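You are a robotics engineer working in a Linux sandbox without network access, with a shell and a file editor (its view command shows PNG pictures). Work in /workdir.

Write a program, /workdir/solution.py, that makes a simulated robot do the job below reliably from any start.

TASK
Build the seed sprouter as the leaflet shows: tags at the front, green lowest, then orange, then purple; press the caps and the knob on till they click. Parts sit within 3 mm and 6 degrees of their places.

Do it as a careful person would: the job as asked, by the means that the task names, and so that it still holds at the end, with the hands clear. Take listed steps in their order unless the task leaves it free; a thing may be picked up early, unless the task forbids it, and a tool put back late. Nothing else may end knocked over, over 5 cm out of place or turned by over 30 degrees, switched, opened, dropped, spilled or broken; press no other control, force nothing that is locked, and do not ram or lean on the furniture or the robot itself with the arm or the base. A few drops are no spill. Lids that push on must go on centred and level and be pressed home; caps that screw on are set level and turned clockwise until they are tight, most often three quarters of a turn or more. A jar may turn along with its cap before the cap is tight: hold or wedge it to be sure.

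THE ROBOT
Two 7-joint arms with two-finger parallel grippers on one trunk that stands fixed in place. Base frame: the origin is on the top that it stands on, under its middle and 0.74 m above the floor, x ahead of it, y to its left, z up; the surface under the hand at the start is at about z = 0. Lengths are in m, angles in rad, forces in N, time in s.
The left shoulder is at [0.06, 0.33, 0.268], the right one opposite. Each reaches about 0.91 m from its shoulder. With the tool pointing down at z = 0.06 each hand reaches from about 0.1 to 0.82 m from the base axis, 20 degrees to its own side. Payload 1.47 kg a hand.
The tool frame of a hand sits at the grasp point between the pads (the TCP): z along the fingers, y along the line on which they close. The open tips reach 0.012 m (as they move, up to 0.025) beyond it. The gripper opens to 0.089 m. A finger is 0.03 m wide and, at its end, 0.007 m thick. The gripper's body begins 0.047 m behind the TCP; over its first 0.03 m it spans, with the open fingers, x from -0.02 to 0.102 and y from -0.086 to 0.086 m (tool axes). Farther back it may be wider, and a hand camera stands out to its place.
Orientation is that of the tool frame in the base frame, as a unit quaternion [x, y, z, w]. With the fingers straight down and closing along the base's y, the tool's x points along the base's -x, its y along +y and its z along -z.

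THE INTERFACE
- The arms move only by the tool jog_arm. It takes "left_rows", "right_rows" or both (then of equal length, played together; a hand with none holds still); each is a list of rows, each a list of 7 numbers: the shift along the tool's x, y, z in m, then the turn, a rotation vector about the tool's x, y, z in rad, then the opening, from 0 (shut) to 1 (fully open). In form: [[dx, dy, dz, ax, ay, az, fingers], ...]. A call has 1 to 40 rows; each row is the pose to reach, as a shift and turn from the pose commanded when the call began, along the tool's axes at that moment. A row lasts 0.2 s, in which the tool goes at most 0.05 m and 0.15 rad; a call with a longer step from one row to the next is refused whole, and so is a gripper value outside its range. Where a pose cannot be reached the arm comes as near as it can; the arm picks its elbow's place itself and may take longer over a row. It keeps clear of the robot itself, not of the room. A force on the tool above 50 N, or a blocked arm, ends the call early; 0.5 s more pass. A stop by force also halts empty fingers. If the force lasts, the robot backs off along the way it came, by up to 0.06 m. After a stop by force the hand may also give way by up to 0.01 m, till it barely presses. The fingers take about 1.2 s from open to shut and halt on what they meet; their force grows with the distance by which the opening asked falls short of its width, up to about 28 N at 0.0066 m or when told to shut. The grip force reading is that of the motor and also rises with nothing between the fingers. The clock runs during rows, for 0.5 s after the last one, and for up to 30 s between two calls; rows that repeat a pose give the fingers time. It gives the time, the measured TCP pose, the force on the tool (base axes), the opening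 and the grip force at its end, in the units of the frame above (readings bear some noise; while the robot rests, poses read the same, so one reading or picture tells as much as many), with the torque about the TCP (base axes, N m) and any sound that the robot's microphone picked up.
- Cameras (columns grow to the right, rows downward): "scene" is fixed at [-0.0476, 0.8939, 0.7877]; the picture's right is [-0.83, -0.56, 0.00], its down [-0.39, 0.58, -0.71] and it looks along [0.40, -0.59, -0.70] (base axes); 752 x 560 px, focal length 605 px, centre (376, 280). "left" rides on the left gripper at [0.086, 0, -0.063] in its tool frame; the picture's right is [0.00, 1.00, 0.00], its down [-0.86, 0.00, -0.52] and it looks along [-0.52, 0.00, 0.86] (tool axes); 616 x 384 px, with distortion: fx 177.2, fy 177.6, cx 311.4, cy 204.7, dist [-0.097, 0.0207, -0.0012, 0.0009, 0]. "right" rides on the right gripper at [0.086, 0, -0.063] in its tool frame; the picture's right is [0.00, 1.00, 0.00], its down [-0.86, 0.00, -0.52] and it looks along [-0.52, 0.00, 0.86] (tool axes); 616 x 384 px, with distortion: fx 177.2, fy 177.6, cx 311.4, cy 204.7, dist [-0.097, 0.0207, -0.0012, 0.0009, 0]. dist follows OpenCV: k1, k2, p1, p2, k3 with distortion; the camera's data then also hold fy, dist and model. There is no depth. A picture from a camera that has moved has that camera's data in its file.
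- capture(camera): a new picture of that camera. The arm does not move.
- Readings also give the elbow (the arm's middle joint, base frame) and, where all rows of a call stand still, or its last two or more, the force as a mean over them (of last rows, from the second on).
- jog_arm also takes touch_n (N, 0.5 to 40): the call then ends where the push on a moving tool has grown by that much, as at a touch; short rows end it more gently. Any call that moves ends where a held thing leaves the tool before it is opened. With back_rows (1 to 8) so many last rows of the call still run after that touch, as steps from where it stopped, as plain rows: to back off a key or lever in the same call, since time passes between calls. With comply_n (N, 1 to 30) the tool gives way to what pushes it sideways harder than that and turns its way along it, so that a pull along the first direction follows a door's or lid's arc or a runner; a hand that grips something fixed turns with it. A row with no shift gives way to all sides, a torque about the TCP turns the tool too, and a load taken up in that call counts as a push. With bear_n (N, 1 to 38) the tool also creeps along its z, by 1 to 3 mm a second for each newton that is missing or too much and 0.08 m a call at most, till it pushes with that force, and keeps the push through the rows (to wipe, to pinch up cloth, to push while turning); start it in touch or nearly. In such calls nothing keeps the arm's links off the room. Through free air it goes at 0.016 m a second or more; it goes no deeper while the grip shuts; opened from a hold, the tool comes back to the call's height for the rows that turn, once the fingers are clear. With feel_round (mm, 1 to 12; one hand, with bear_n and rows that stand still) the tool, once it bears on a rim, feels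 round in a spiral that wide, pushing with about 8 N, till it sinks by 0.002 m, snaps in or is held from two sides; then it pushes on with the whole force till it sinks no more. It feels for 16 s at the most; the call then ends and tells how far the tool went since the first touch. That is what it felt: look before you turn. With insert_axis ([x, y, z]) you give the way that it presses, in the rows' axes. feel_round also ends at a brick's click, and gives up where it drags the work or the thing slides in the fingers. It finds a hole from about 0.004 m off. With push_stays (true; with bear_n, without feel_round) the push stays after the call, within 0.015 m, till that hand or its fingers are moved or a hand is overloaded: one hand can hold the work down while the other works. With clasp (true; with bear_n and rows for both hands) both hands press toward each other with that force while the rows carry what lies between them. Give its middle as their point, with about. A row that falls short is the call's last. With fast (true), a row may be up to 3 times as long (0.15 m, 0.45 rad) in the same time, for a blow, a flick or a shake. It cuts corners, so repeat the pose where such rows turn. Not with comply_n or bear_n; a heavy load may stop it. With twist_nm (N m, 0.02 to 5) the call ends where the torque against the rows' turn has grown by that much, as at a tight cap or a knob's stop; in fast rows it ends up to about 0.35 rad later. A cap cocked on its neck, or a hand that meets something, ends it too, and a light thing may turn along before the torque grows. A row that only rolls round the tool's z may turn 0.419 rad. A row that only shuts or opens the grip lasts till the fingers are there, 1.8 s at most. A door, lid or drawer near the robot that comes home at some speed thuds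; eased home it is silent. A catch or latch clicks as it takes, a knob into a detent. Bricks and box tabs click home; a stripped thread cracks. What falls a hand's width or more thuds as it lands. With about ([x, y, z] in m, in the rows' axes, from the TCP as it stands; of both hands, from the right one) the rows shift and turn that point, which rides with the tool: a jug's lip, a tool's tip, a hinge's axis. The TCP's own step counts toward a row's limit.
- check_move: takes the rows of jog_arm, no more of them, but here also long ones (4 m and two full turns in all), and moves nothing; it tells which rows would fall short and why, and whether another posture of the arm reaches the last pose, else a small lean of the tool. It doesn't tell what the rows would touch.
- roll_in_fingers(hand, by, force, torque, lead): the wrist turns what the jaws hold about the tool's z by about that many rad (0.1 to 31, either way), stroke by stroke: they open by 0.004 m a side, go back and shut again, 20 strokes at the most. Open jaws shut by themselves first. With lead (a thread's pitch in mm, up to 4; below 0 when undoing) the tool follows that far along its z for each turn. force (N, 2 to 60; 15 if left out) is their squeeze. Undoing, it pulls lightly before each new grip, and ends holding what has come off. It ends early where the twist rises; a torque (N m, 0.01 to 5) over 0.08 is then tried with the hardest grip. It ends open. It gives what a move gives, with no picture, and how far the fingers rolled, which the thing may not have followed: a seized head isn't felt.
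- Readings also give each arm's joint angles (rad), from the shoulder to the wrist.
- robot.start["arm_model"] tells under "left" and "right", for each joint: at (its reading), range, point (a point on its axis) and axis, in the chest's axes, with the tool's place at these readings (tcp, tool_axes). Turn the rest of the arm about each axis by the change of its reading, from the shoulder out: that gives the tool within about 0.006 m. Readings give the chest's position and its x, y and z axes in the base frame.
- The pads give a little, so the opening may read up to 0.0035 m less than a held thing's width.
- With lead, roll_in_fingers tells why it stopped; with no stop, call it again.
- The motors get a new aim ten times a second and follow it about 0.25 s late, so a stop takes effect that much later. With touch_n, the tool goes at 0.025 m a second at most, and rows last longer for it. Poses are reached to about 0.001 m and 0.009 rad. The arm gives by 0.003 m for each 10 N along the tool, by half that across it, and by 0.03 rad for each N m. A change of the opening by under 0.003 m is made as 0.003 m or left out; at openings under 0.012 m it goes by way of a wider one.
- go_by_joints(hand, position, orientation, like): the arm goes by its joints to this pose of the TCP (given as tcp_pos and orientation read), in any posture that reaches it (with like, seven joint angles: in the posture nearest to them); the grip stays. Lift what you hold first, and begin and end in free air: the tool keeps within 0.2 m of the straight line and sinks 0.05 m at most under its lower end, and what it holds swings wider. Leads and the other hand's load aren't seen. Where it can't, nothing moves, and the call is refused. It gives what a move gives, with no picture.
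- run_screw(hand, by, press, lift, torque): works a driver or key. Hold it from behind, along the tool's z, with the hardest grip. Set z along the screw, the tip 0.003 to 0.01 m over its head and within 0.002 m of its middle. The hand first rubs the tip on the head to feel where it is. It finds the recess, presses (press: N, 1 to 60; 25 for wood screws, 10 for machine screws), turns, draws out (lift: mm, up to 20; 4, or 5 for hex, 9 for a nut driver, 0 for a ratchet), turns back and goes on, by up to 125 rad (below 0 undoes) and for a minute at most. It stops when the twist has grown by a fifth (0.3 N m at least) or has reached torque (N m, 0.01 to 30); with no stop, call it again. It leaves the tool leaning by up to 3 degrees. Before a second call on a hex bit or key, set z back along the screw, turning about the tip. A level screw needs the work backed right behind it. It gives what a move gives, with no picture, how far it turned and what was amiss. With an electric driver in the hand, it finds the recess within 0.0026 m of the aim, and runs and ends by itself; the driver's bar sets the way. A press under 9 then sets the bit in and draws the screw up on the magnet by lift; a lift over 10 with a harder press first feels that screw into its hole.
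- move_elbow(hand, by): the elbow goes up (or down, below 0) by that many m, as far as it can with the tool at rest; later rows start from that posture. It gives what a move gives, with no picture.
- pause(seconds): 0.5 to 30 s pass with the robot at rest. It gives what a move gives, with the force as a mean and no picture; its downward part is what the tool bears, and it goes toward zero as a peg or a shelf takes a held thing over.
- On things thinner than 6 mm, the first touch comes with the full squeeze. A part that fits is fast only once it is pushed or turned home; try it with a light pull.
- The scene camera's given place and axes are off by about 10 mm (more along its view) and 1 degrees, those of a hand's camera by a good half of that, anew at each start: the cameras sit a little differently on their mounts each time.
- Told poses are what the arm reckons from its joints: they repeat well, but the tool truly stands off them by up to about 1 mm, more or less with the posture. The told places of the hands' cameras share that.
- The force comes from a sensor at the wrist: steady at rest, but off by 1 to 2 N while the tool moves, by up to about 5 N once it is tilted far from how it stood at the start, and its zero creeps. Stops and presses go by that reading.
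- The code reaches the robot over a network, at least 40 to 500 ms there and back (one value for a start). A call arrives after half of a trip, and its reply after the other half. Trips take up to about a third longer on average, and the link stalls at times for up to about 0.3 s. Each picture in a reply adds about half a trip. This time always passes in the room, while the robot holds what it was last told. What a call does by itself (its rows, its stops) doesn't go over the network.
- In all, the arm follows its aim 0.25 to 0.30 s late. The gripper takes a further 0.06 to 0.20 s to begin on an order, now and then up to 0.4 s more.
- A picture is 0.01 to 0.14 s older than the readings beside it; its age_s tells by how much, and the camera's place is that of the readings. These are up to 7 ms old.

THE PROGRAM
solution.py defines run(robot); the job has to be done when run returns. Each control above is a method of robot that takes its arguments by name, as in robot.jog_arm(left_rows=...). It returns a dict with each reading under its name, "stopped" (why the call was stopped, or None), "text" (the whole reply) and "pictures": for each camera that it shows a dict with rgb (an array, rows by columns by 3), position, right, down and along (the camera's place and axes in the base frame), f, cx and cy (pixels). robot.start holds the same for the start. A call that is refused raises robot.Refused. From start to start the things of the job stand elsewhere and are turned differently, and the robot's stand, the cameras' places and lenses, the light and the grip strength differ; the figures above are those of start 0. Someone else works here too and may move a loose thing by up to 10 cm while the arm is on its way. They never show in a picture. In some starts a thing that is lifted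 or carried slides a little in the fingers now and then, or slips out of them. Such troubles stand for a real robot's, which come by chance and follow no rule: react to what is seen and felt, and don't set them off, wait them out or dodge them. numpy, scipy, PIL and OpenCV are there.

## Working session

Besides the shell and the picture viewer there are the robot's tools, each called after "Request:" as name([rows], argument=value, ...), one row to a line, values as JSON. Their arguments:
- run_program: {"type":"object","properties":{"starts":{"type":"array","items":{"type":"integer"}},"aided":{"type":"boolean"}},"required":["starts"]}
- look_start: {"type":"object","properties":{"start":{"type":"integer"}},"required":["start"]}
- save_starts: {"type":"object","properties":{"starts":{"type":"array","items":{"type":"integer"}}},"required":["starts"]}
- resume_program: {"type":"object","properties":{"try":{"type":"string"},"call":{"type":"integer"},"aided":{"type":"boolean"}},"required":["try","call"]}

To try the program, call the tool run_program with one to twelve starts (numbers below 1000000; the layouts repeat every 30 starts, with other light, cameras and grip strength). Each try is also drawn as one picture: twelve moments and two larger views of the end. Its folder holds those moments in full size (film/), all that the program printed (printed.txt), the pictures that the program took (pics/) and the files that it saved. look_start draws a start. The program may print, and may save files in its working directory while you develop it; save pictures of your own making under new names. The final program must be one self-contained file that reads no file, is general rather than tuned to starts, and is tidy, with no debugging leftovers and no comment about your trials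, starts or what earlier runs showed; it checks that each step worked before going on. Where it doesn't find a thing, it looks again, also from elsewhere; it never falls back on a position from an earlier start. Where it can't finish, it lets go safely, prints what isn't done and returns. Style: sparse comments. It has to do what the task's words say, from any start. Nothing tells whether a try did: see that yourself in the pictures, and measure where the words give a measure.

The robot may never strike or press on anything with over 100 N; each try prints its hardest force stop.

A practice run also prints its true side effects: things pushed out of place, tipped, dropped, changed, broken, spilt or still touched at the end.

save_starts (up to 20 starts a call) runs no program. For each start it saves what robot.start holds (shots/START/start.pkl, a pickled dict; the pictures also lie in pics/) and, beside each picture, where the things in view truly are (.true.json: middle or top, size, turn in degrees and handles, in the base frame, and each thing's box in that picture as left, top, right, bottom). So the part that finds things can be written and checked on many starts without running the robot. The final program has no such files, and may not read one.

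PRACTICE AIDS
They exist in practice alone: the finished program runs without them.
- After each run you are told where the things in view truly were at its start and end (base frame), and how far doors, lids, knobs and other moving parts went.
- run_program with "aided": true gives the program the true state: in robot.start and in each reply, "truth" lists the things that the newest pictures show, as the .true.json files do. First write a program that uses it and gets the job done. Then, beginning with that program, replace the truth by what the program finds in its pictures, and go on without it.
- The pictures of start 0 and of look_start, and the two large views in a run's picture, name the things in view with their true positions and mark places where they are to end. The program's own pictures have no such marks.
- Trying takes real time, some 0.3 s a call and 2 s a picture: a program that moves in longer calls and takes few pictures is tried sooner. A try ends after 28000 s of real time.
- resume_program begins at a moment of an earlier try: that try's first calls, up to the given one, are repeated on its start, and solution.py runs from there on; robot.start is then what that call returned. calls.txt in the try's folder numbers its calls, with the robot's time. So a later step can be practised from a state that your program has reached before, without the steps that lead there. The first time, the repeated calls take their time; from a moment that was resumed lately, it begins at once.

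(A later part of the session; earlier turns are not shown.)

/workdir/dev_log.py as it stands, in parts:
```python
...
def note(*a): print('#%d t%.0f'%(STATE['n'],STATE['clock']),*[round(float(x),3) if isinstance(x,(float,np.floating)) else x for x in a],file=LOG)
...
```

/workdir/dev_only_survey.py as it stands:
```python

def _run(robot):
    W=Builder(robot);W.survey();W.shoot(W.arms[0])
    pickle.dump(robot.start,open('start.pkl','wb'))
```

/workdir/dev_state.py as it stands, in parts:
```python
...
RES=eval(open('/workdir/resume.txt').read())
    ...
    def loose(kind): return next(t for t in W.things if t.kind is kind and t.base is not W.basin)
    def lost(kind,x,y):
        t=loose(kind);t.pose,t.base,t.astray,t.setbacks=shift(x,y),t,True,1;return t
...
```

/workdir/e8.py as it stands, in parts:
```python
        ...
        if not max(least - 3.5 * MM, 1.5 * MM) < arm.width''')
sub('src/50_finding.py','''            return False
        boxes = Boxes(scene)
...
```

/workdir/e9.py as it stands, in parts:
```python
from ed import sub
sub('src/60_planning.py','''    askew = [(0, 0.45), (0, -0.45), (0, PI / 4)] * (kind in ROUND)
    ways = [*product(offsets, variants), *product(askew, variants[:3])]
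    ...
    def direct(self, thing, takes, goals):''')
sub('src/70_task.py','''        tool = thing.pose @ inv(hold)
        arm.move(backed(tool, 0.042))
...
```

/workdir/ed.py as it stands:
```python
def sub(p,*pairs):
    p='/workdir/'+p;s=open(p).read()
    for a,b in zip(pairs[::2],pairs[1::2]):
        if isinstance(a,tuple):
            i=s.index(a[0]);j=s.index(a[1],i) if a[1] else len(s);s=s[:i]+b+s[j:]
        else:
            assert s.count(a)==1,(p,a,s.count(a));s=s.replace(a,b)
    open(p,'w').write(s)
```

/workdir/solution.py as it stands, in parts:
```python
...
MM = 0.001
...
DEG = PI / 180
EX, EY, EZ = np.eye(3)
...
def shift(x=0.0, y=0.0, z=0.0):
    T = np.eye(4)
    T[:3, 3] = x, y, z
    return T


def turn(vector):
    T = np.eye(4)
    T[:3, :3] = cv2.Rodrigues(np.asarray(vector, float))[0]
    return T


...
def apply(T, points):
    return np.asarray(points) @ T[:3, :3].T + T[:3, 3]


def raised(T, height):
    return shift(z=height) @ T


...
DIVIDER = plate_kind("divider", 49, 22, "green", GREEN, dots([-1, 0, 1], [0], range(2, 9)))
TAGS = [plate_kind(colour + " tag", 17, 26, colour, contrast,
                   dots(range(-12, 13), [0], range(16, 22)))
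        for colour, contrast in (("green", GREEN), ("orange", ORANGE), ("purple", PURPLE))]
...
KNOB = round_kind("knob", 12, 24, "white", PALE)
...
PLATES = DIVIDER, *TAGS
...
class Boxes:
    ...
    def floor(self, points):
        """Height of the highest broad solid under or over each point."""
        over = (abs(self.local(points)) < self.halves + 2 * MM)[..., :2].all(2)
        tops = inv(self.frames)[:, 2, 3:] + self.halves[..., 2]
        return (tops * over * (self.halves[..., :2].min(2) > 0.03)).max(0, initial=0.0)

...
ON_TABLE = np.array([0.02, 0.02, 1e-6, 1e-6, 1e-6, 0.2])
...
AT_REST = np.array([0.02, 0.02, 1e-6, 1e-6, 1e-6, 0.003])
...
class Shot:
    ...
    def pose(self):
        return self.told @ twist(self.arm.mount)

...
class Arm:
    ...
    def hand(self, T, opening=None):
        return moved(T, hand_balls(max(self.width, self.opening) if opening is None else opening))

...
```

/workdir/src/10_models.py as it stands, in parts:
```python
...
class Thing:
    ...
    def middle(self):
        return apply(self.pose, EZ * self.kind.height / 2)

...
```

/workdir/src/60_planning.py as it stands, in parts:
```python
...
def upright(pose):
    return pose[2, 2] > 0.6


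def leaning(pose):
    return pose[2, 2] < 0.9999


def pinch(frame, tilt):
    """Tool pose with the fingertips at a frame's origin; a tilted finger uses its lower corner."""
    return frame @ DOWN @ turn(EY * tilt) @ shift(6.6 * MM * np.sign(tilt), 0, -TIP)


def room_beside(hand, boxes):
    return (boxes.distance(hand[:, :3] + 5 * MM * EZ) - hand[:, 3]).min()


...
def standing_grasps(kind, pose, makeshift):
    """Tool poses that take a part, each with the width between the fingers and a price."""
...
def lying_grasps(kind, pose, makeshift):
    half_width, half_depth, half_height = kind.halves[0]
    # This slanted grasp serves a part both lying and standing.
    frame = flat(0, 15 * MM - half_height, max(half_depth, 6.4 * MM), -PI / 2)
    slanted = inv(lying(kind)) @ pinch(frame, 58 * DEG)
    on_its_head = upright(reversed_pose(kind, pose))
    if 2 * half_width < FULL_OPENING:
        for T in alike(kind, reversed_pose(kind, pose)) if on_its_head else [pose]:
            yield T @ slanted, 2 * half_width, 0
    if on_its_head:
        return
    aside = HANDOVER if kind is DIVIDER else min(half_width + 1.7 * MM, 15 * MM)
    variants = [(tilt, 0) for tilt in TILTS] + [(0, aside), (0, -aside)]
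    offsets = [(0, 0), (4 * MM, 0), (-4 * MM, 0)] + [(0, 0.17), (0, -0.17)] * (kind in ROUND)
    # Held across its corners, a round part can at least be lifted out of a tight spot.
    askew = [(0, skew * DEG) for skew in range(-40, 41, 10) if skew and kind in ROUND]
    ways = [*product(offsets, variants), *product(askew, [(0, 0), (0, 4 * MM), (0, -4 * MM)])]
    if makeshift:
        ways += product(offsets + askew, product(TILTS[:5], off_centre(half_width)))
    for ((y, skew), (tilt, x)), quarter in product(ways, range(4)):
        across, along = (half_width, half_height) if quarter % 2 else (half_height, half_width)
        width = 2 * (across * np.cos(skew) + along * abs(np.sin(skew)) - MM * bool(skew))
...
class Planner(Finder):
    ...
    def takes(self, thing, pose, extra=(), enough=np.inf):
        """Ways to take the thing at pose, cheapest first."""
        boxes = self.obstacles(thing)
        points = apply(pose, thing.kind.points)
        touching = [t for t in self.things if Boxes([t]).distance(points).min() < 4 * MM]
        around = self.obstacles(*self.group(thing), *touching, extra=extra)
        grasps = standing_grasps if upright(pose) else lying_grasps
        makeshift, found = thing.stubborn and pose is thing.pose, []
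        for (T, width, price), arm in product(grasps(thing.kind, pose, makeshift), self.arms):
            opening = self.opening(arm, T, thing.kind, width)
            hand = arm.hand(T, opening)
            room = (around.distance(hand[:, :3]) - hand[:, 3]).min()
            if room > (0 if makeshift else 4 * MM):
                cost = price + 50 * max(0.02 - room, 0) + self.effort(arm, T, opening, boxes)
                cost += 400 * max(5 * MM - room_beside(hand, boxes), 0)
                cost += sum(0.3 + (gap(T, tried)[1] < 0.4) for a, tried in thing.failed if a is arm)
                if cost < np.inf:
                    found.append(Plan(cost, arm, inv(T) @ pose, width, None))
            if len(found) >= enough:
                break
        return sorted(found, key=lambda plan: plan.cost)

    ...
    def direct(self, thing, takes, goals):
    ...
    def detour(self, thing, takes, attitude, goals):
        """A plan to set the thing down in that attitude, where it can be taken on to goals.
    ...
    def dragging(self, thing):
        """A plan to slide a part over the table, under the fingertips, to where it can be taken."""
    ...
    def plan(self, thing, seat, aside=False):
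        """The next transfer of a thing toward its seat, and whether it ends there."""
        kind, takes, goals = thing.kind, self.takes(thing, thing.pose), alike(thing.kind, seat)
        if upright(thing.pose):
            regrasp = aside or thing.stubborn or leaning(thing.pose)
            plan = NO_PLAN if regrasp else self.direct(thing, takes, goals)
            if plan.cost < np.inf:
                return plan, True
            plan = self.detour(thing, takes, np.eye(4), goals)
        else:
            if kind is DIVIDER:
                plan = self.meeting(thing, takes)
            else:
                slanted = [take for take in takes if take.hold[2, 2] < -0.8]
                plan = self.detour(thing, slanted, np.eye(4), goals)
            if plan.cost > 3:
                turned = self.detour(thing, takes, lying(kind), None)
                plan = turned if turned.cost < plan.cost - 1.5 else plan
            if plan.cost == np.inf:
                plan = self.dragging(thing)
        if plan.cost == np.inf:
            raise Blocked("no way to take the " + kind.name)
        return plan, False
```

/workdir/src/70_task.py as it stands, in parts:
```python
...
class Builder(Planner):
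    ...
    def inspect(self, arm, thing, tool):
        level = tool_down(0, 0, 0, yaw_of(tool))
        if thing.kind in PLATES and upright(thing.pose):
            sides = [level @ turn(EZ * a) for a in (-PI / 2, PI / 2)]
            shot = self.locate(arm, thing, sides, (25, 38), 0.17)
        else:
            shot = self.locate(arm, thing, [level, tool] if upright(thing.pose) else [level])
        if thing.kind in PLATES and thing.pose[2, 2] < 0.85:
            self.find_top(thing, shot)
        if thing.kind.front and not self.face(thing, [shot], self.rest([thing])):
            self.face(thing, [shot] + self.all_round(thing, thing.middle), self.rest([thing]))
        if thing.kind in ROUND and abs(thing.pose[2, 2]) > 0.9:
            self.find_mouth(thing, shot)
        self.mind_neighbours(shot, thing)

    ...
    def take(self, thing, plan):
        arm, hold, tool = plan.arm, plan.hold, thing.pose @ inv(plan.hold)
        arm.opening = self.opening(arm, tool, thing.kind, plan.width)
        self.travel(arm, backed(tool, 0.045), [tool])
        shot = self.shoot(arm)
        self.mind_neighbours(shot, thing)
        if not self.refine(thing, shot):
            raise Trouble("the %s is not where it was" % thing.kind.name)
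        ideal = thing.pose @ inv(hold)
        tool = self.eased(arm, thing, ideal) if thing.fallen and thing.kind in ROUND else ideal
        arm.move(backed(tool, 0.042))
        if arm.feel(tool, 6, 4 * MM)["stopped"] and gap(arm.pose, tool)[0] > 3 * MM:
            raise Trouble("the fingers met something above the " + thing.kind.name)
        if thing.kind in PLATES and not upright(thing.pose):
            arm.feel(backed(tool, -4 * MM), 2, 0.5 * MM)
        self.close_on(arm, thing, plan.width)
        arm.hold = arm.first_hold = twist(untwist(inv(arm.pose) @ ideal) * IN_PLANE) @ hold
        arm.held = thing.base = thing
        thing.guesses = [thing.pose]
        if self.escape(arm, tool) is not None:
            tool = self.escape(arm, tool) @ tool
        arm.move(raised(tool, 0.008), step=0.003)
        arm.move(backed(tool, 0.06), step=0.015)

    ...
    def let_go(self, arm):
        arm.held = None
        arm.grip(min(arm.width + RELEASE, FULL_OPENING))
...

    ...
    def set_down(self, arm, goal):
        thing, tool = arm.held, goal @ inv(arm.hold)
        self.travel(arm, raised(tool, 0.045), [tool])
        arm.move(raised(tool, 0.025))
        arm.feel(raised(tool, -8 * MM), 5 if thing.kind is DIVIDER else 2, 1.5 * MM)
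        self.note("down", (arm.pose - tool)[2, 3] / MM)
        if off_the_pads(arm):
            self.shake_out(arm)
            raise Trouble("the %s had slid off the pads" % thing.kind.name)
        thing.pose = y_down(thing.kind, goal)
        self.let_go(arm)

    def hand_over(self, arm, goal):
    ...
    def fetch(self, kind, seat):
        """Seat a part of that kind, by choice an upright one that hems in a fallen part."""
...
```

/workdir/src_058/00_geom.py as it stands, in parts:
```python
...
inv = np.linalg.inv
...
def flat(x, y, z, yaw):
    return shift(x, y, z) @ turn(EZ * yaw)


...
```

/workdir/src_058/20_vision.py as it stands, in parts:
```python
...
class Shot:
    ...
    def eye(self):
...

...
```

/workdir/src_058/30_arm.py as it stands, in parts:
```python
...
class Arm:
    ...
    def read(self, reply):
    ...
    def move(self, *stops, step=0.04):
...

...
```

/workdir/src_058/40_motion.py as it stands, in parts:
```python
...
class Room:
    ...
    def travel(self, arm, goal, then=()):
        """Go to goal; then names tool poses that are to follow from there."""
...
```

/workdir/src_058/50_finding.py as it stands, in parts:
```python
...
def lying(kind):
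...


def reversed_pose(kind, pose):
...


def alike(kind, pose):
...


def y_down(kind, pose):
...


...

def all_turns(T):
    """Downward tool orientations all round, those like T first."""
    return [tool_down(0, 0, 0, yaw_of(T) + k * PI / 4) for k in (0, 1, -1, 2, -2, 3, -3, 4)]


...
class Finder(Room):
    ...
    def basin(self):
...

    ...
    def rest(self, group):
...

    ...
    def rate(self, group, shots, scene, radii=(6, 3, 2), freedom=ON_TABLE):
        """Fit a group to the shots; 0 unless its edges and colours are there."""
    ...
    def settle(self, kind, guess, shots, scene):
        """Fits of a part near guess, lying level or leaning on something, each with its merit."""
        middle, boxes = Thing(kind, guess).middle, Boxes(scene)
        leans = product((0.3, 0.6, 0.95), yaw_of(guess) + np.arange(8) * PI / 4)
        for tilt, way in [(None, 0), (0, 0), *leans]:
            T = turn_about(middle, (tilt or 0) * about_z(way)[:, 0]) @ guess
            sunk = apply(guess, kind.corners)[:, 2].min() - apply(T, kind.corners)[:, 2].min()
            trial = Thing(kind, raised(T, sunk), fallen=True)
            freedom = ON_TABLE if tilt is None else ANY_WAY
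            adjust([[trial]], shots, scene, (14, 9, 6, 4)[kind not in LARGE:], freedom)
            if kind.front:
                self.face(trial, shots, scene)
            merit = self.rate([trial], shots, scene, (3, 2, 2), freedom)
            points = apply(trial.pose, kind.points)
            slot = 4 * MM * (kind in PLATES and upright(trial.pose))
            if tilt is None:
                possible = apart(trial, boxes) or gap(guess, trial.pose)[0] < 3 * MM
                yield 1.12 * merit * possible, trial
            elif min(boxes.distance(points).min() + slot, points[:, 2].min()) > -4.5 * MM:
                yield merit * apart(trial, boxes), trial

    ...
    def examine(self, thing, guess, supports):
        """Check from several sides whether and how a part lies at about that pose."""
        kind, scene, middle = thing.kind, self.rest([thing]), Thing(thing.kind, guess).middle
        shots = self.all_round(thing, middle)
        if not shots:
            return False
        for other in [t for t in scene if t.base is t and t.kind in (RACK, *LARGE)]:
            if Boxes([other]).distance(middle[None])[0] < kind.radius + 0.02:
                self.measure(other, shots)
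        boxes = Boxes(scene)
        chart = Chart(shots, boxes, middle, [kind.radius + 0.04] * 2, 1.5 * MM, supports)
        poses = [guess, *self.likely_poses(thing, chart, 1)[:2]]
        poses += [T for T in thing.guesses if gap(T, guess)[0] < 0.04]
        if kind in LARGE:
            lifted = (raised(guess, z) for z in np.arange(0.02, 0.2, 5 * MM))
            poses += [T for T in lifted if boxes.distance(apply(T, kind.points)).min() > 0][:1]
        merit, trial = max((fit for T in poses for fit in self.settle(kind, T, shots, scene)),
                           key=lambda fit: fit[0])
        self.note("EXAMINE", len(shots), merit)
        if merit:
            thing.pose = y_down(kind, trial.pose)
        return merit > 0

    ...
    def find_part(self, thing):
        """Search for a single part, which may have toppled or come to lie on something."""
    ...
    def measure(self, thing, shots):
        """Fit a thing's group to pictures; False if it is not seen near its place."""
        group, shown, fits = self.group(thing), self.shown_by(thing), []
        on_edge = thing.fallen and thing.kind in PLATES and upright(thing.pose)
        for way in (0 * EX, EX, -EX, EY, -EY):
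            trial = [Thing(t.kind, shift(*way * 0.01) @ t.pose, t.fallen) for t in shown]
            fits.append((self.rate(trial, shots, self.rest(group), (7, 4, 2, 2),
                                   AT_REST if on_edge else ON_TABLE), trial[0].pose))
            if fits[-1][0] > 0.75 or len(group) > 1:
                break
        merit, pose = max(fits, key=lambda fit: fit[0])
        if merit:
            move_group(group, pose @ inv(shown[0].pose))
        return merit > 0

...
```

```bash
cd /workdir && python3 - <<'E'
from ed import sub
sub('src/60_planning.py','''def leaning(pose):
''','''def on_edge(thing):
    return thing.kind in PLATES and abs(thing.pose[2, 2]) > 0.6


def leaning(pose):
''','''def pinch(frame, tilt):
''','''def toppling(kind):
    """A part on its head, tilted so that it falls over when it is let go."""
    T = turn(EX * 155 * DEG)
    return raised(T, -apply(T, kind.corners)[:, 2].min())


def pinch(frame, tilt):
''','''    if on_its_head:
        return
''','''    if on_its_head:
        for T, width, price in standing_grasps(kind, reversed_pose(kind, pose), makeshift):
            yield T, width, price + 3
        return
''','''            if plan.cost == np.inf:
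                plan = self.dragging(thing)
''','''            if plan.cost == np.inf and upright(reversed_pose(kind, thing.pose)):
                plan = self.detour(thing, takes, toppling(kind), None)
            elif plan.cost == np.inf:
                plan = self.dragging(thing)
''')
sub('src/50_finding.py','slot = 4 * MM * (kind in PLATES and upright(trial.pose))','slot = 4 * MM * on_edge(trial)',
'        if thing.kind in PLATES and upright(thing.pose):\n','        if on_edge(thing):\n',
'''        on_edge = thing.fallen and thing.kind in PLATES and upright(thing.pose)
''','''        freedom = AT_REST if thing.fallen and on_edge(thing) else ON_TABLE
''','''            fits.append((self.rate(trial, shots, self.rest(group), (7, 4, 2, 2),
                                   AT_REST if on_edge else ON_TABLE), trial[0].pose))
''','''            merit = self.rate(trial, shots, self.rest(group), (7, 4, 2, 2), freedom)
            fits.append((merit, trial[0].pose))
''','if fits[-1][0] > 0.75 or','if merit > 0.75 or')
sub('src/70_task.py','        if thing.kind in PLATES and upright(thing.pose):\n','        if on_edge(thing):\n',
'        if thing.kind in PLATES and thing.pose[2, 2] < 0.85:\n','        if thing.kind in TAGS and thing.pose[2, 2] < 0.85 or thing.kind is DIVIDER and thing.fallen:\n',
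'        if thing.kind in PLATES and not upright(thing.pose):\n','        if thing.kind in PLATES and not on_edge(thing):\n',
'''        thing.pose = y_down(thing.kind, goal)
''','''        thing.pose = y_down(thing.kind, goal)
        thing.astray = upright(reversed_pose(thing.kind, goal))
''')
E
grep -n "on_edge\|upright(" src/*.py | wc -l
cat > resume.txt <<'E'
dict(survey='060_start230',done=14,steps=1,code='lost(DIVIDER,.41,-.05).setbacks=4;loose(KNOB).pose=shift(.225,0)')
E
./build.sh; awk 'length>100' solution.py; ./build.sh dev_log.py dev_state.py
```

```text
18
```

Request:
resume_program(try="059_start230", call=810, aided=true)

```text
start 230: the program ran to its end; ended at 2139 s after 113 calls; force stops 0; side effects: none; picture: runs/062_start230/film.png
truly, at the start (base frame, m): sprouter basin middle [0.41, -0.05, 0.023], turned -90.0 degrees; sprouting tray middle [0.236, 0.116, 0.021], turned -109.0 degrees; seed sieve middle [0.162, -0.186, 0.014], turned -61.0 degrees; sieve divider middle [0.52, -0.438, 0.017], turned -88.0 degrees; mung tag middle [0.596, -0.348, 0.019], turned -88.0 degrees; sprouting tray middle [0.489, 0.121, 0.021], turned -89.0 degrees; seed sieve middle [0.506, -0.197, 0.014], turned -93.0 degrees; sieve divider middle [0.559, -0.436, 0.017], turned -88.0 degrees; lentil tag middle [0.516, -0.351, 0.019], turned -88.0 degrees; seed sieve middle [0.312, -0.311, 0.014], turned -75.0 degrees; sieve divider middle [0.599, -0.435, 0.017], turned -88.0 degrees; radish tag middle [0.556, -0.349, 0.019], turned -88.0 degrees; sprouting tray middle [0.347, 0.337, 0.021], turned -20.0 degrees; sprouter lid middle [0.511, 0.27, 0.013], turned 93.0 degrees; siphon cap middle [0.284, -0.034, 0.008], turned 117.0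 degrees; siphon cap middle [0.331, -0.155, 0.008], turned -142.0 degrees
truly, at the end (base frame, m): sprouter basin middle [0.41, -0.05, 0.023], turned -90.0 degrees; sprouting tray middle [0.398, -0.049, 0.095], turned -90.0 degrees; seed sieve middle [0.411, -0.049, 0.127], turned -90.0 degrees; mung tag middle [0.332, -0.05, 0.064], turned -90.0 degrees; sprouting tray middle [0.397, -0.05, 0.06], turned -90.0 degrees; seed sieve middle [0.41, -0.049, 0.057], turned -90.0 degrees; sieve divider middle [0.411, -0.05, 0.095], turned -90.0 degrees; lentil tag middle [0.332, -0.049, 0.099], turned -90.0 degrees; seed sieve middle [0.411, -0.05, 0.092], turned -90.0 degrees; sieve divider middle [0.411, -0.049, 0.13], turned 90.0 degrees; radish tag middle [0.332, -0.049, 0.134], turned -90.0 degrees; sprouting tray middle [0.398, -0.049, 0.13], turned -90.0 degrees; sprouter lid middle [0.511, 0.27, 0.013], turned 93.0 degrees; siphon cap middle [0.437, -0.075, 0.126], turned 79.0 degrees; lid knob middle [0.225, 0.0, 0.012], turned -69.0 degrees; slotted parts board middle [0.555, -0.418, 0.007], turned -88.0 degrees
Setback: the fingers met something above the divider.
Setback: no way to take the divider.
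```

```bash
cd /workdir && grep -v "rate\|looks\|overlook\|plan (\|FELL\|go_by\|short\|jog_arm\|refine\|EXAMINE" runs/062_start230/log.txt | cut -c1-120 | head -50
```

```text
#10 t1856 find_part [414. -75. 130.] tilt 0 err [-0.  0. -0.] true tilt 180 (5.9s)
#10 t1856 plan stubborn True hold [-5.67 -0.   33.5 ] tilt 0.0 (1.9s)
#10 t1856 plan divider left 2.422 False [0.3  0.15 0.  ]
#14 t1875 seen 22.028 3.142
#14 t1875 plan stubborn True hold [  5.67   0.   -11.5 ] tilt 0.0 (16.5s)
#14 t1875 plan divider right 17.379 False [ 0.38 -0.53  0.02]
#17 t1899 seen 1.465 0.0
#21 t1908 TROUBLE the fingers met something above the divider
#34 t1932 find_part [413. -73. 130.] tilt 0 err [-1.  0. -0.] true tilt 180 (5.7s)
#34 t1932 TROUBLE no way to take the divider
#34 t1932 plan stubborn True hold [ 3.27 -0.   36.95] tilt 35.0 (1.8s)
#34 t1932 plan divider left 4.348 False [0.3  0.15 0.  ]
#37 t1946 seen 22.032 3.142
#37 t1946 plan stubborn True hold [ -3.27   0.   -14.95] tilt 35.0 (16.7s)
#37 t1946 plan divider right 19.175 False [ 0.38 -0.53  0.02]
#40 t1971 seen 0.448 0.0
#45 t1983 close_on 3.0 2.8 (0.0s)
#50 t1996 down 0.377
#62 t2016 find_part [ 376. -529.    1.] tilt 90 err [ 0.  0. -1.] true tilt 90 (6.0s)
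#62 t2016 plan stubborn False hold [ 28.  -24.2  11. ] tilt 0.0 (0.3s)
#62 t2016 plan divider right 0.159 False [0.36 0.   0.22]
#65 t2029 seen 0.368 0.003
#71 t2038 close_on 22.0 22.0 (0.0s)
#79 t2058 close_on 3.0 2.8 (0.0s)
#87 t2080 down 2.9
#89 t2083 plan stubborn False hold [-20.    0.   33.5] tilt 0.0 (0.1s)
#89 t2083 plan divider left 0.13 True [ 0.41 -0.05  0.12]
#92 t2093 seen 1.434 0.001
#97 t2103 close_on 3.0 2.8 (0.0s)
#110 t2131 confirm 0.935 [-0.16 -0.11  0.16 17.29 -1.54  0.53]
#113 t2139 end
```

```bash
cd /workdir && cat > resume.txt <<'E'
dict(survey='060_start256',done=13,steps=2,code='W.find_part(loose(KNOB));W.find_part(lost(DIVIDER,.449,-.121))')
E
```

```text
(no output)
```

Request:
resume_program(try="059_start256", call=614, aided=true)

```text
start 256: the program ran to its end; ended at 1554 s after 99 calls; force stops 0; side effects: none; picture: runs/063_start256/film.png
truly, at the start (base frame, m): sprouter basin middle [0.399, 0.141, 0.023], turned -85.0 degrees; sprouting tray middle [0.331, 0.322, 0.021], turned -14.0 degrees; seed sieve middle [0.291, -0.014, 0.014], turned 102.0 degrees; sieve divider middle [0.417, -0.203, 0.017], turned -93.0 degrees; mung tag middle [0.501, -0.12, 0.019], turned -93.0 degrees; sprouting tray middle [0.498, 0.346, 0.021], turned -93.0 degrees; seed sieve middle [0.465, -0.015, 0.014], turned -90.0 degrees; sieve divider middle [0.457, -0.205, 0.017], turned -93.0 degrees; lentil tag middle [0.421, -0.116, 0.019], turned -93.0 degrees; seed sieve middle [0.279, -0.171, 0.014], turned -119.0 degrees; sieve divider middle [0.497, -0.207, 0.017], turned -93.0 degrees; radish tag middle [0.461, -0.118, 0.019], turned -93.0 degrees; sprouting tray middle [0.297, 0.501, 0.021], turned -94.0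 degrees; sprouter lid middle [0.586, 0.523, 0.013], turned 99.0 degrees; siphon cap middle [0.211, 0.256, 0.008], turned 44.0 degrees; siphon cap middle [0.199, 0.075, 0.008], turned 101.0 degrees
truly, at the end (base frame, m): sprouter basin middle [0.399, 0.141, 0.023], turned -85.0 degrees; sprouting tray middle [0.387, 0.14, 0.06], turned -85.0 degrees; seed sieve middle [0.4, 0.142, 0.092], turned -85.0 degrees; sieve divider middle [0.401, 0.142, 0.13], turned -85.0 degrees; mung tag middle [0.322, 0.135, 0.064], turned -85.0 degrees; sprouting tray middle [0.388, 0.14, 0.095], turned -85.0 degrees; seed sieve middle [0.4, 0.142, 0.057], turned -85.0 degrees; lentil tag middle [0.322, 0.135, 0.099], turned 95.0 degrees; seed sieve middle [0.401, 0.141, 0.127], turned -85.0 degrees; radish tag middle [0.322, 0.134, 0.134], turned -85.0 degrees; sprouting tray middle [0.388, 0.14, 0.13], turned -85.0 degrees; sprouter lid middle [0.586, 0.523, 0.013], turned 99.0 degrees; siphon cap middle [0.428, 0.118, 0.091], turned -126.0 degrees; siphon cap middle [0.429, 0.117, 0.126], turned 150.0 degrees; siphon cap middle [0.428, 0.117, 0.056], turned -130.0 degrees; lid knob middle [0.228, 0.138, 0.012], turned -103.0 degrees
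Setback: no way to take the purple tag.
Setback: no way to take the purple tag.
Setback: no way to take the purple tag.
Setback: no way to take the purple tag.
```

```bash
cd /workdir && grep -v "rate\|looks\|overlook\|plan (\|FELL\|go_by\|short\|jog_arm\|refine\|EXAMINE" runs/063_start256/log.txt | cut -c1-120 | head -50
```

```text
#13 t1366 find_part [228. 138.  12.] tilt 0 (4.8s)
#23 t1388 find_part [ 450. -121.   14.] tilt 90 err [ 1. -0. -1.] true tilt 90 (6.1s)
#23 t1388 TROUBLE no way to take the purple tag
#23 t1388 TROUBLE no way to take the purple tag
#23 t1388 TROUBLE no way to take the purple tag
#23 t1388 TROUBLE no way to take the purple tag
#23 t1388 plan stubborn True hold [ 0.  0. 37.] tilt 0.0 (1.9s)
#23 t1388 plan purple tag right 0.901 False [0.2 0.  0. ]
#25 t1396 seen 0.793 0.003
#30 t1406 close_on 3.0 2.7 (0.0s)
#35 t1418 down -0.0
#37 t1421 plan stubborn False hold [ 0.  0. 37.] tilt 0.0 (0.1s)
#37 t1421 plan purple tag left 0.001 True [0.32 0.13 0.12]
#40 t1430 seen 1.357 0.003
#45 t1439 close_on 3.0 2.7 (0.0s)
#54 t1456 confirm 0.926 [ 1.23  0.36  0.62 -2.56  0.23  0.36]
#54 t1456 plan stubborn False hold [-28.  -24.2  11. ] tilt 0.0 (0.5s)
#54 t1456 plan divider right 0.159 False [0.36 0.   0.22]
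#56 t1463 seen 4.24 0.072
#62 t1473 close_on 22.0 21.9 (0.0s)
#70 t1492 close_on 3.0 3.3 (0.0s)
#78 t1510 down 0.0
#80 t1514 plan stubborn False hold [20.   0.  33.5] tilt 0.0 (0.1s)
#80 t1514 plan divider left 0.005 True [0.4  0.14 0.12]
#82 t1517 seen 0.874 0.0
#87 t1527 close_on 3.0 2.7 (0.0s)
#96 t1547 confirm 0.962 [ 1.16  0.36  1.32 -0.64 -5.06  2.71]
#99 t1554 end
```

```bash
cd /workdir && cat > ex_tray.py <<'E'
k=loose(KNOB);k.pose=shift(.228,.138);d=lost(DIVIDER,.449,-.121);W.find_part(d)
def drop(t,x,y,yaw,att):
    t.setbacks=4;goal=W.basin.pose@flat(x,y,.119+.036,yaw)@att
    plan=W.direct(t,W.takes(t,t.pose),alike(t.kind,goal));W.inspect(plan.arm,t,t.pose@inv(plan.hold))
    plan=W.direct(t,W.takes(t,t.pose),alike(t.kind,goal));W.take(t,plan)
    arm=plan.arm;tool=plan.goal@inv(arm.hold);W.travel(arm,raised(tool,.03));arm.move(tool);W.let_go(arm);t.astray=True;t.setbacks=4;note('DROPPED')
real=W.takes
W.takes=lambda t,p,*a,**k:[] if p is t.pose and t.middle[2]>.1 and t.drags<1 and abs(p[2,2])<.1 else real(t,p,*a,**k)
for (kind,seat),spec in zip(todo,RES['drops']):
    t=loose(kind);drop(t,*spec,np.eye(4) if upright(t.pose) else lying(kind));W.fetch(kind,seat)
    note('truth',[(x['name'][-5:],x['centre'],x['yaw']) for x in STATE['truth'] if 'tray' in x['name'] or 'basin' in x['name']])
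E
cat > resume.txt <<'E'
dict(survey='060_start256',done=13,steps=0,drops=[(-.035,-.035,0),(-.041,0,1.57)],code=open('/workdir/ex_tray.py').read())
E
cat > sh.sh <<'E'
grep -v "rate\|looks\|overlook\|plan (\|FELL\|go_by\|short\|jog_arm\|refine\|EXAMINE\|stubborn False" runs/$1*/log.txt | cut -c1-${2:-130} | head -${3:-70}
E
chmod +x sh.sh
```

```text
(no output)
```

Request:
resume_program(try="059_start256", call=614, aided=true)

```text
start 256: the program ran to its end; ended at 1907 s after 232 calls; force stops 0; side effects: none; picture: runs/064_start256/film.png
truly, at the start (base frame, m): sprouter basin middle [0.399, 0.141, 0.023], turned -85.0 degrees; sprouting tray middle [0.331, 0.322, 0.021], turned -14.0 degrees; seed sieve middle [0.291, -0.014, 0.014], turned 102.0 degrees; sieve divider middle [0.417, -0.203, 0.017], turned -93.0 degrees; mung tag middle [0.501, -0.12, 0.019], turned -93.0 degrees; sprouting tray middle [0.498, 0.346, 0.021], turned -93.0 degrees; seed sieve middle [0.465, -0.015, 0.014], turned -90.0 degrees; sieve divider middle [0.457, -0.205, 0.017], turned -93.0 degrees; lentil tag middle [0.421, -0.116, 0.019], turned -93.0 degrees; seed sieve middle [0.279, -0.171, 0.014], turned -119.0 degrees; sieve divider middle [0.497, -0.207, 0.017], turned -93.0 degrees; radish tag middle [0.461, -0.118, 0.019], turned -93.0 degrees; sprouting tray middle [0.297, 0.501, 0.021], turned -94.0 degrees; sprouter lid middle [0.586, 0.523, 0.013], turned 99.0 degrees; siphon cap middle [0.211, 0.256, 0.008], turned 44.0 degrees; siphon cap middle [0.199, 0.075, 0.008], turned 101.0 degrees
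truly, at the end (base frame, m): sprouter basin middle [0.401, 0.144, 0.023], turned -82.0 degrees; sprouting tray middle [0.389, 0.142, 0.06], turned -82.0 degrees; seed sieve middle [0.401, 0.144, 0.092], turned -81.0 degrees; sieve divider middle [0.396, 0.156, 0.121], turned 9.0 degrees; mung tag middle [0.324, 0.133, 0.064], turned -82.0 degrees; sprouting tray middle [0.389, 0.142, 0.095], turned -81.0 degrees; seed sieve middle [0.402, 0.144, 0.057], turned -82.0 degrees; lentil tag middle [0.324, 0.132, 0.099], turned 99.0 degrees; seed sieve middle [0.401, 0.144, 0.127], turned -81.0 degrees; radish tag middle [0.324, 0.131, 0.134], turned -80.0 degrees; sprouting tray middle [0.389, 0.142, 0.13], turned -81.0 degrees; sprouter lid middle [0.586, 0.523, 0.013], turned 99.0 degrees; siphon cap middle [0.431, 0.122, 0.126], turned 154.0 degrees; lid knob middle [0.228, 0.138, 0.012], turned -103.0 degrees; leaflet middle [0.656, 0.047, 0.133], turned -93.0 degrees; slotted parts board middle [0.468, -0.18, 0.007], turned -86.0 degrees
Setback: no way to take the divider.
Setback: no way to take the divider.
Setback: no way to take the divider.
Setback: no way to take the divider.
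Setback: no way to take the divider.
Setback: no way to take the divider.
Setback: no way to take the divider.
Setback: no way to take the divider.
Setback: no way to take the divider.
Setback: no way to take the divider.
Setback: no way to take the divider.
Setback: no way to take the divider.
Setback: no way to take the divider.
Setback: no way to take the divider.
Setback: no way to take the divider.
Setback: no way to take the divider.
Setback: no way to take the divider.
Setback: no way to take the divider.
Setback: no way to take the divider.
Setback: no way to take the divider.
Setback: no way to take the divider.
Setback: no way to take the divider.
Setback: no way to take the divider.
Setback: no way to take the divider.
Setback: no way to take the divider.
Setback: no way to take the divider.
Setback: no way to take the divider.
Setback: no way to take the divider.
Setback: the fingers missed the divider.
CRASH
```

```bash
cd /workdir && ./sh.sh 064 200
```

```text
#10 t1354 find_part [ 450. -122.   14.] tilt 85 err [ 1. -1. -1.] true tilt 90 (6.0s)
#17 t1376 close_on 3.0 2.7 (0.0s)
#24 t1390 DROPPED
#35 t1414 find_part [363. 157. 132.] tilt 0 err [ 0. -1.  0.] true tilt 0 (4.4s)
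#35 t1414 plan stubborn True hold [ 0.  0. 37.] tilt 0.0 (1.5s)
#35 t1414 plan purple tag left 1.651 False [0.2 0.  0. ]
#37 t1424 seen 0.702 0.0
#42 t1433 close_on 3.0 2.7 (0.0s)
#47 t1444 down 0.099
#49 t1448 plan purple tag left 0.001 True [0.32 0.13 0.12]
#51 t1451 seen 0.951 0.0
#56 t1461 close_on 3.0 2.7 (0.0s)
#75 t1499 confirm 0.889 [-0.02 -0.23  0.28 17.27 -0.03 -7.6 ]
#75 t1499 truth [('basin', [0.399, 0.141, 0.023], -85.0), (' tray', [0.387, 0.14, 0.06], -85.0), (' tray', [0.387, 0.14, 0.095], -85.0), (' tray', [0.387, 0.14, 0.13], -85.0)]
#84 t1524 close_on 22.0 21.9 (0.0s)
#91 t1538 DROPPED
#102 t1562 find_part [393. 176. 119.] tilt 88 err [ 0.  0. -2.] true tilt 90 (5.9s)
#102 t1562 TROUBLE no way to take the divider
#112 t1588 find_part [392. 176. 119.] tilt 89 err [-1. -0. -2.] true tilt 90 (4.8s)
#112 t1588 TROUBLE no way to take the divider
#112 t1588 TROUBLE no way to take the divider
#112 t1588 TROUBLE no way to take the divider
#122 t1611 find_part [393. 177. 121.] tilt 90 err [-0.  1. -0.] true tilt 90 (4.8s)
#122 t1611 TROUBLE no way to take the divider
#122 t1611 TROUBLE no way to take the divider
#122 t1611 TROUBLE no way to take the divider
#132 t1633 find_part [393. 177. 119.] tilt 91 err [-0.  1. -2.] true tilt 90 (6.1s)
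#132 t1633 TROUBLE no way to take the divider
#132 t1633 TROUBLE no way to take the divider
#132 t1633 TROUBLE no way to take the divider
#142 t1657 find_part [393. 176. 119.] tilt 92 err [-0.  0. -2.] true tilt 90 (5.2s)
#142 t1657 TROUBLE no way to take the divider
#142 t1657 TROUBLE no way to take the divider
#142 t1657 TROUBLE no way to take the divider
#153 t1687 find_part [393. 176. 119.] tilt 92 err [ 0.  0. -2.] true tilt 90 (5.0s)
#153 t1687 TROUBLE no way to take the divider
#153 t1687 TROUBLE no way to take the divider
#153 t1687 TROUBLE no way to take the divider
#163 t1708 find_part [393. 176. 119.] tilt 92 err [-0.  0. -2.] true tilt 90 (6.1s)
#163 t1708 TROUBLE no way to take the divider
#163 t1708 TROUBLE no way to take the divider
#163 t1708 TROUBLE no way to take the divider
#173 t1731 find_part [393. 176. 119.] tilt 88 err [-0.  0. -2.] true tilt 90 (4.9s)
#173 t1731 TROUBLE no way to take the divider
#173 t1731 TROUBLE no way to take the divider
#173 t1731 TROUBLE no way to take the divider
#184 t1762 find_part [392. 176. 119.] tilt 89 err [-1.  0. -2.] true tilt 90 (6.0s)
#184 t1762 TROUBLE no way to take the divider
#184 t1762 TROUBLE no way to take the divider
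#184 t1762 TROUBLE no way to take the divider
#194 t1790 find_part [393. 177. 120.] tilt 90 err [-0.  1. -1.] true tilt 90 (4.8s)
#194 t1790 TROUBLE no way to take the divider
#194 t1790 plan stubborn True hold [  0.  -26.5  11. ] tilt 0.0 (1.6s)
#194 t1790 plan divider left 0.002 False [0.4  0.15 0.12]
#196 t1798 seen 1.066 0.011
#200 t1812 DRAGGED [0.7 0.8 1.5] -2.456
#211 t1834 find_part [393. 161. 119.] tilt 84 err [-0. -1. -2.] true tilt 90 (4.9s)
#211 t1834 TROUBLE no way to take the divider
#211 t1834 TROUBLE no way to take the divider
#221 t1859 find_part [392. 162. 120.] tilt 90 err [-1. -0. -1.] true tilt 90 (4.8s)
#221 t1859 plan stubborn True hold [-28.33 -24.2    7.  ] tilt 0.0 (18.3s)
#221 t1859 plan divider right 3.19 False [0.36 0.   0.22]
#224 t1888 seen 1.761 0.001
#230 t1903 TROUBLE the fingers missed the divider
#232 t1907 Traceback (most recent call last):
  File "solution.py", line 1997, in run
    try: _run(Spy(robot))
         ~~~~^^^^^^^^^^^^
  File "solution.py", line 2020, in _run
    exec(RES['code'],{**globals(),**locals()})
```

```bash
cd /workdir && python3 - <<'E'
from ed import sub
sub('src/50_finding.py','''def all_turns(T):
''','''def surfaced(kind, pose, boxes):
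    """A lying part's pose, lifted out of what it lies on."""
    points = apply(pose, kind.corners)
    depth = boxes.floor(points) - points[:, 2]
    return pose if upright(pose) else raised(pose, depth[depth < 5 * MM].max(initial=0))


def all_turns(T):
''','            thing.pose = y_down(kind, trial.pose)\n','            thing.pose = surfaced(kind, y_down(kind, trial.pose), boxes)\n')
sub('src/60_planning.py','''            if room > (0 if makeshift else 4 * MM):
''','''            if room > (0 if makeshift else 4 * MM) and room_beside(arm.hand(T, width), boxes) > -MM:
''')
E
./build.sh; awk 'length>100' solution.py; ./build.sh dev_log.py dev_state.py
cat > resume.txt <<'E'
dict(survey='060_start256',done=13,steps=0,drops=[(-.035,-.03,0),(-.043,0,1.57)],code=open('/workdir/ex_tray.py').read().replace('np.eye(4) if','turn(EX*.4) if'))
E
```

```text
(no output)
```

Request:
resume_program(try="059_start256", call=614, aided=true)

```text
start 256: the program ran to its end; ended at 1373 s after 15 calls; force stops 0; side effects: none; picture: runs/065_start256/film.png
truly, at the start (base frame, m): sprouter basin middle [0.399, 0.141, 0.023], turned -85.0 degrees; sprouting tray middle [0.331, 0.322, 0.021], turned -14.0 degrees; seed sieve middle [0.291, -0.014, 0.014], turned 102.0 degrees; sieve divider middle [0.417, -0.203, 0.017], turned -93.0 degrees; mung tag middle [0.501, -0.12, 0.019], turned -93.0 degrees; sprouting tray middle [0.498, 0.346, 0.021], turned -93.0 degrees; seed sieve middle [0.465, -0.015, 0.014], turned -90.0 degrees; sieve divider middle [0.457, -0.205, 0.017], turned -93.0 degrees; lentil tag middle [0.421, -0.116, 0.019], turned -93.0 degrees; seed sieve middle [0.279, -0.171, 0.014], turned -119.0 degrees; sieve divider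 middle [0.497, -0.207, 0.017], turned -93.0 degrees; radish tag middle [0.461, -0.118, 0.019], turned -93.0 degrees; sprouting tray middle [0.297, 0.501, 0.021], turned -94.0 degrees; sprouter lid middle [0.586, 0.523, 0.013], turned 99.0 degrees; siphon cap middle [0.211, 0.256, 0.008], turned 44.0 degrees; siphon cap middle [0.199, 0.075, 0.008], turned 101.0 degrees
truly, at the end (base frame, m): sprouter basin middle [0.399, 0.141, 0.023], turned -85.0 degrees; sprouting tray middle [0.387, 0.14, 0.06], turned -85.0 degrees; seed sieve middle [0.4, 0.142, 0.092], turned -85.0 degrees; sieve divider middle [0.449, -0.121, 0.015], turned -92.0 degrees; mung tag middle [0.322, 0.135, 0.064], turned -85.0 degrees; sprouting tray middle [0.387, 0.141, 0.095], turned -85.0 degrees; seed sieve middle [0.4, 0.142, 0.057], turned -85.0 degrees; lentil tag middle [0.322, 0.135, 0.099], turned 95.0 degrees; seed sieve middle [0.401, 0.141, 0.127], turned -85.0 degrees; radish tag middle [0.465, -0.118, 0.019], turned -92.0 degrees; sprouting tray middle [0.387, 0.14, 0.13], turned -85.0 degrees; sprouter lid middle [0.586, 0.523, 0.013], turned 99.0 degrees; siphon cap middle [0.428, 0.117, 0.126], turned 150.0 degrees; lid knob middle [0.228, 0.138, 0.012], turned -103.0 degrees; slotted parts board middle [0.461, -0.18, 0.007], turned -92.0 degrees; leaflet middle [0.656, 0.047, 0.133], turned -93.0 degrees
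CRASH
```

```bash
cd /workdir && ./sh.sh 065 200
```

```text
#10 t1354 find_part [ 450. -121.   16.] tilt 84 err [ 1. -0.  1.] true tilt 90 (5.6s)
#15 t1373 Traceback (most recent call last):
  File "solution.py", line 2004, in run
    try: _run(Spy(robot))
         ~~~~^^^^^^^^^^^^
  File "solution.py", line 2027, in _run
    exec(RES['code'],{**globals(),**locals()})
    ~~~~^^^^^^^^^^^^^^^^^^^^^^^^^^^^^^^^^^^^^^
  File "<string>", line 10, in <module>
  File "<string>", line 5, in drop
  File "solution.py", line 1655, in take
    raise Trouble("the %s is not where it was" % thing.kind.name)
<run_path>.Trouble: the purple tag is not where it was

#15 t1373 end
```

```bash
cd /workdir && grep "refine\|rate" runs/065*/log.txt | tail -3; python3 - <<'E'
from ed import sub
sub('ex_tray.py',"    t=loose(kind);drop(t,*spec,np.eye(4) if upright(t.pose) else lying(kind));W.fetch(kind,seat)","""    t=loose(kind)
    for _ in range(4):
        try: drop(t,*spec,np.eye(4) if upright(t.pose) else lying(kind));break
        except Trouble as e: note('SETUP',e)
    W.fetch(kind,seat)""","alike(t.kind,goal));W.take(t,plan)","alike(t.kind,goal));t.failed.append((plan.arm,t.pose@inv(plan.hold)));W.take(t,plan);t.failed=[]")
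E
```

```text
#13 t1368 rate rack 0.833 [ 462.52 -205.32    6.5 ] (0.0s)
#15 t1373 refine purple tag 0.9 [  -0.49  -10.22 -104.66]
```

Request:
resume_program(try="059_start256", call=614, aided=true)

```text
start 256: the program ran to its end; ended at 3033 s after 458 calls; force stops 0; side effects: none; picture: runs/066_start256/film.png
truly, at the start (base frame, m): sprouter basin middle [0.399, 0.141, 0.023], turned -85.0 degrees; sprouting tray middle [0.331, 0.322, 0.021], turned -14.0 degrees; seed sieve middle [0.291, -0.014, 0.014], turned 102.0 degrees; sieve divider middle [0.417, -0.203, 0.017], turned -93.0 degrees; mung tag middle [0.501, -0.12, 0.019], turned -93.0 degrees; sprouting tray middle [0.498, 0.346, 0.021], turned -93.0 degrees; seed sieve middle [0.465, -0.015, 0.014], turned -90.0 degrees; sieve divider middle [0.457, -0.205, 0.017], turned -93.0 degrees; lentil tag middle [0.421, -0.116, 0.019], turned -93.0 degrees; seed sieve middle [0.279, -0.171, 0.014], turned -119.0 degrees; sieve divider middle [0.497, -0.207, 0.017], turned -93.0 degrees; radish tag middle [0.461, -0.118, 0.019], turned -93.0 degrees; sprouting tray middle [0.297, 0.501, 0.021], turned -94.0 degrees; sprouter lid middle [0.586, 0.523, 0.013], turned 99.0 degrees; siphon cap middle [0.211, 0.256, 0.008], turned 44.0 degrees; siphon cap middle [0.199, 0.075, 0.008], turned 101.0 degrees
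truly, at the end (base frame, m): sprouter basin middle [0.4, 0.133, 0.023], turned -84.0 degrees; sprouting tray middle [0.387, 0.131, 0.06], turned -84.0 degrees; seed sieve middle [0.4, 0.132, 0.092], turned -85.0 degrees; sieve divider middle [0.451, -0.121, 0.015], turned -93.0 degrees; mung tag middle [0.322, 0.125, 0.064], turned -84.0 degrees; sprouting tray middle [0.387, 0.131, 0.095], turned -84.0 degrees; seed sieve middle [0.4, 0.133, 0.057], turned -84.0 degrees; lentil tag middle [0.323, 0.125, 0.099], turned 96.0 degrees; seed sieve middle [0.399, 0.144, 0.131], turned -86.0 degrees; radish tag middle [0.368, 0.175, 0.127], turned 89.0 degrees; sprouting tray middle [0.387, 0.143, 0.134], turned -85.0 degrees; sprouter lid middle [0.586, 0.523, 0.013], turned 99.0 degrees; siphon cap middle [0.427, 0.12, 0.128], turned 149.0 degrees; lid knob middle [0.228, 0.138, 0.012], turned -103.0 degrees; leaflet middle [0.656, 0.047, 0.133], turned -93.0 degrees; slotted parts board middle [0.463, -0.18, 0.007], turned -93.0 degrees
Setback: the fingers missed the purple tag.
Setback: the fingers missed the purple tag.
Setback: the fingers missed the purple tag.
Setback: the fingers missed the purple tag.
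Setback: the fingers missed the purple tag.
Setback: the fingers missed the purple tag.
Setback: the fingers missed the purple tag.
Setback: the fingers missed the purple tag.
Setback: the purple tag is not where it was.
Setback: the fingers missed the purple tag.
Setback: the fingers missed the purple tag.
Setback: the tray cannot be made out.
Setback: the purple tag is not where it was.
Setback: the tray cannot be made out.
Setback: the fingers met something above the purple tag.
Setback: the fingers met something above the purple tag.
Setback: the fingers met something above the purple tag.
Setback: the fingers met something above the purple tag.
Setback: the fingers met something above the purple tag.
Setback: the fingers met something above the purple tag.
Setback: the fingers met something above the purple tag.
CRASH
```

```bash
cd /workdir && ./sh.sh 066 200
```

```text
#10 t1355 find_part [ 450. -122.   16.] tilt 83 err [ 1. -1.  1.] true tilt 90 (5.9s)
#15 t1374 SETUP the purple tag is not where it was
#20 t1389 SETUP the purple tag is not where it was
#29 t1420 close_on 3.0 2.7 (0.0s)
#36 t1437 DROPPED
#48 t1458 find_part [359. 164. 121.] tilt 90 err [-0.  0. -0.] true tilt 90 (4.6s)
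#48 t1458 plan stubborn True hold [ -4.04 -29.58  13.  ] tilt 20.0 (0.9s)
#48 t1458 plan purple tag left 1.429 False [0.35 0.15 0.12]
#51 t1470 seen 25.752 3.132
#51 t1470 plan stubborn True hold [  0.  -26.5  13. ] tilt 0.0 (1.0s)
#51 t1470 plan purple tag left 0.001 False [0.37 0.18 0.12]
#54 t1477 seen 1.722 0.0
#58 t1490 DRAGGED [-0.4 -1.   1.8] -2.492
#70 t1513 find_part [357. 176. 121.] tilt 90 err [-1. -0. -0.] true tilt 90 (4.7s)
#70 t1513 plan stubborn True hold [ -4.   -24.2   19.33] tilt 0.0 (3.7s)
#70 t1513 plan purple tag right 2.127 False [ 0.19 -0.07  0.  ]
#75 t1532 seen 26.696 3.114
#75 t1532 plan stubborn True hold [  4.   -24.2    6.67] tilt 0.0 (3.6s)
#75 t1532 plan purple tag right 2.243 False [ 0.19 -0.07  0.  ]
#77 t1537 seen 0.352 0.014
#83 t1552 TROUBLE the fingers missed the purple tag
#98 t1584 find_part [358. 175. 121.] tilt 90 err [-0.  1. -0.] true tilt 90 (5.0s)
#98 t1584 plan purple tag right 2.81 False [ 0.19 -0.07  0.  ]
#101 t1601 seen 27.354 3.134
#101 t1601 plan purple tag left 2.932 False [ 0.19 -0.07  0.  ]
#105 t1621 seen 2.618 0.001
#111 t1635 TROUBLE the fingers missed the purple tag
#113 t1639 plan stubborn True hold [  4.   -24.2    6.67] tilt 0.0 (4.3s)
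#113 t1639 plan purple tag right 2.927 False [ 0.19 -0.07  0.  ]
#117 t1653 seen 3.555 0.004
#123 t1667 TROUBLE the fingers missed the purple tag
#125 t1670 plan purple tag left 4.241 False [ 0.19 -0.07  0.  ]
#129 t1688 seen 1.746 0.006
#135 t1703 TROUBLE the fingers missed the purple tag
#148 t1726 find_part [357. 174. 120.] tilt 90 err [-0. -0. -1.] true tilt 90 (5.0s)
#148 t1726 plan stubborn True hold [ -4.   -24.2   19.33] tilt 1.501 (7.3s)
#148 t1726 plan purple tag right 4.378 False [ 0.19 -0.07  0.  ]
#151 t1745 seen 27.032 3.139
#151 t1745 plan stubborn True hold [  4.   -24.2    6.67] tilt 1.501 (7.1s)
#151 t1745 plan purple tag right 4.434 False [ 0.19 -0.07  0.  ]
#153 t1754 seen 0.367 0.0
#159 t1768 TROUBLE the fingers missed the purple tag
#161 t1772 plan purple tag right 4.972 False [ 0.35 -0.01  0.  ]
#164 t1786 seen 1.064 0.006
#170 t1801 TROUBLE the fingers missed the purple tag
#172 t1804 plan stubborn True hold [  4.   -24.2    6.67] tilt 1.501 (8.0s)
#172 t1804 plan purple tag left 4.918 False [ 0.35 -0.01  0.  ]
#175 t1820 seen 1.64 0.006
#181 t1834 TROUBLE the fingers missed the purple tag
#196 t1866 find_part [356. 176. 121.] tilt 90 err [ 0.  1. -0.] true tilt 90 (5.0s)
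#196 t1866 plan purple tag left 6.236 False [ 0.35 -0.01  0.  ]
#199 t1883 seen 26.607 3.128
#199 t1883 plan purple tag left 6.13 False [0.42 0.31 0.  ]
#201 t1894 seen 0.216 0.003
#207 t1908 TROUBLE the fingers missed the purple tag
#209 t1911 plan stubborn True hold [  4.   -27.36   2.93] tilt 35.0 (10.3s)
#209 t1911 plan purple tag right 5.976 False [ 0.19 -0.07  0.  ]
#212 t1929 seen 1.635 0.003
#214 t1932 TROUBLE the purple tag is not where it was
#214 t1932 plan purple tag left 5.661 False [0.42 0.31 0.  ]
#218 t1952 seen 1.028 0.007
#224 t1966 TROUBLE the fingers missed the purple tag
#237 t1988 find_part [355. 175. 121.] tilt 90 err [-1. -0. -0.] true tilt 90 (4.9s)
#237 t1988 plan stubborn True hold [  8.68 -27.28   9.  ] tilt 20.0 (11.5s)
#237 t1988 plan purple tag right 6.433 False [ 0.31 -0.19  0.  ]
#241 t2016 seen 27.947 3.137
#241 t2016 plan stubborn True hold [  4.   -27.36  -2.27] tilt 35.0 (14.7s)
#241 t2016 plan purple tag left 6.953 False [0.36 0.39 0.  ]
#245 t2043 seen 0.506 0.007
#251 t2054 TROUBLE the fingers missed the purple tag
```

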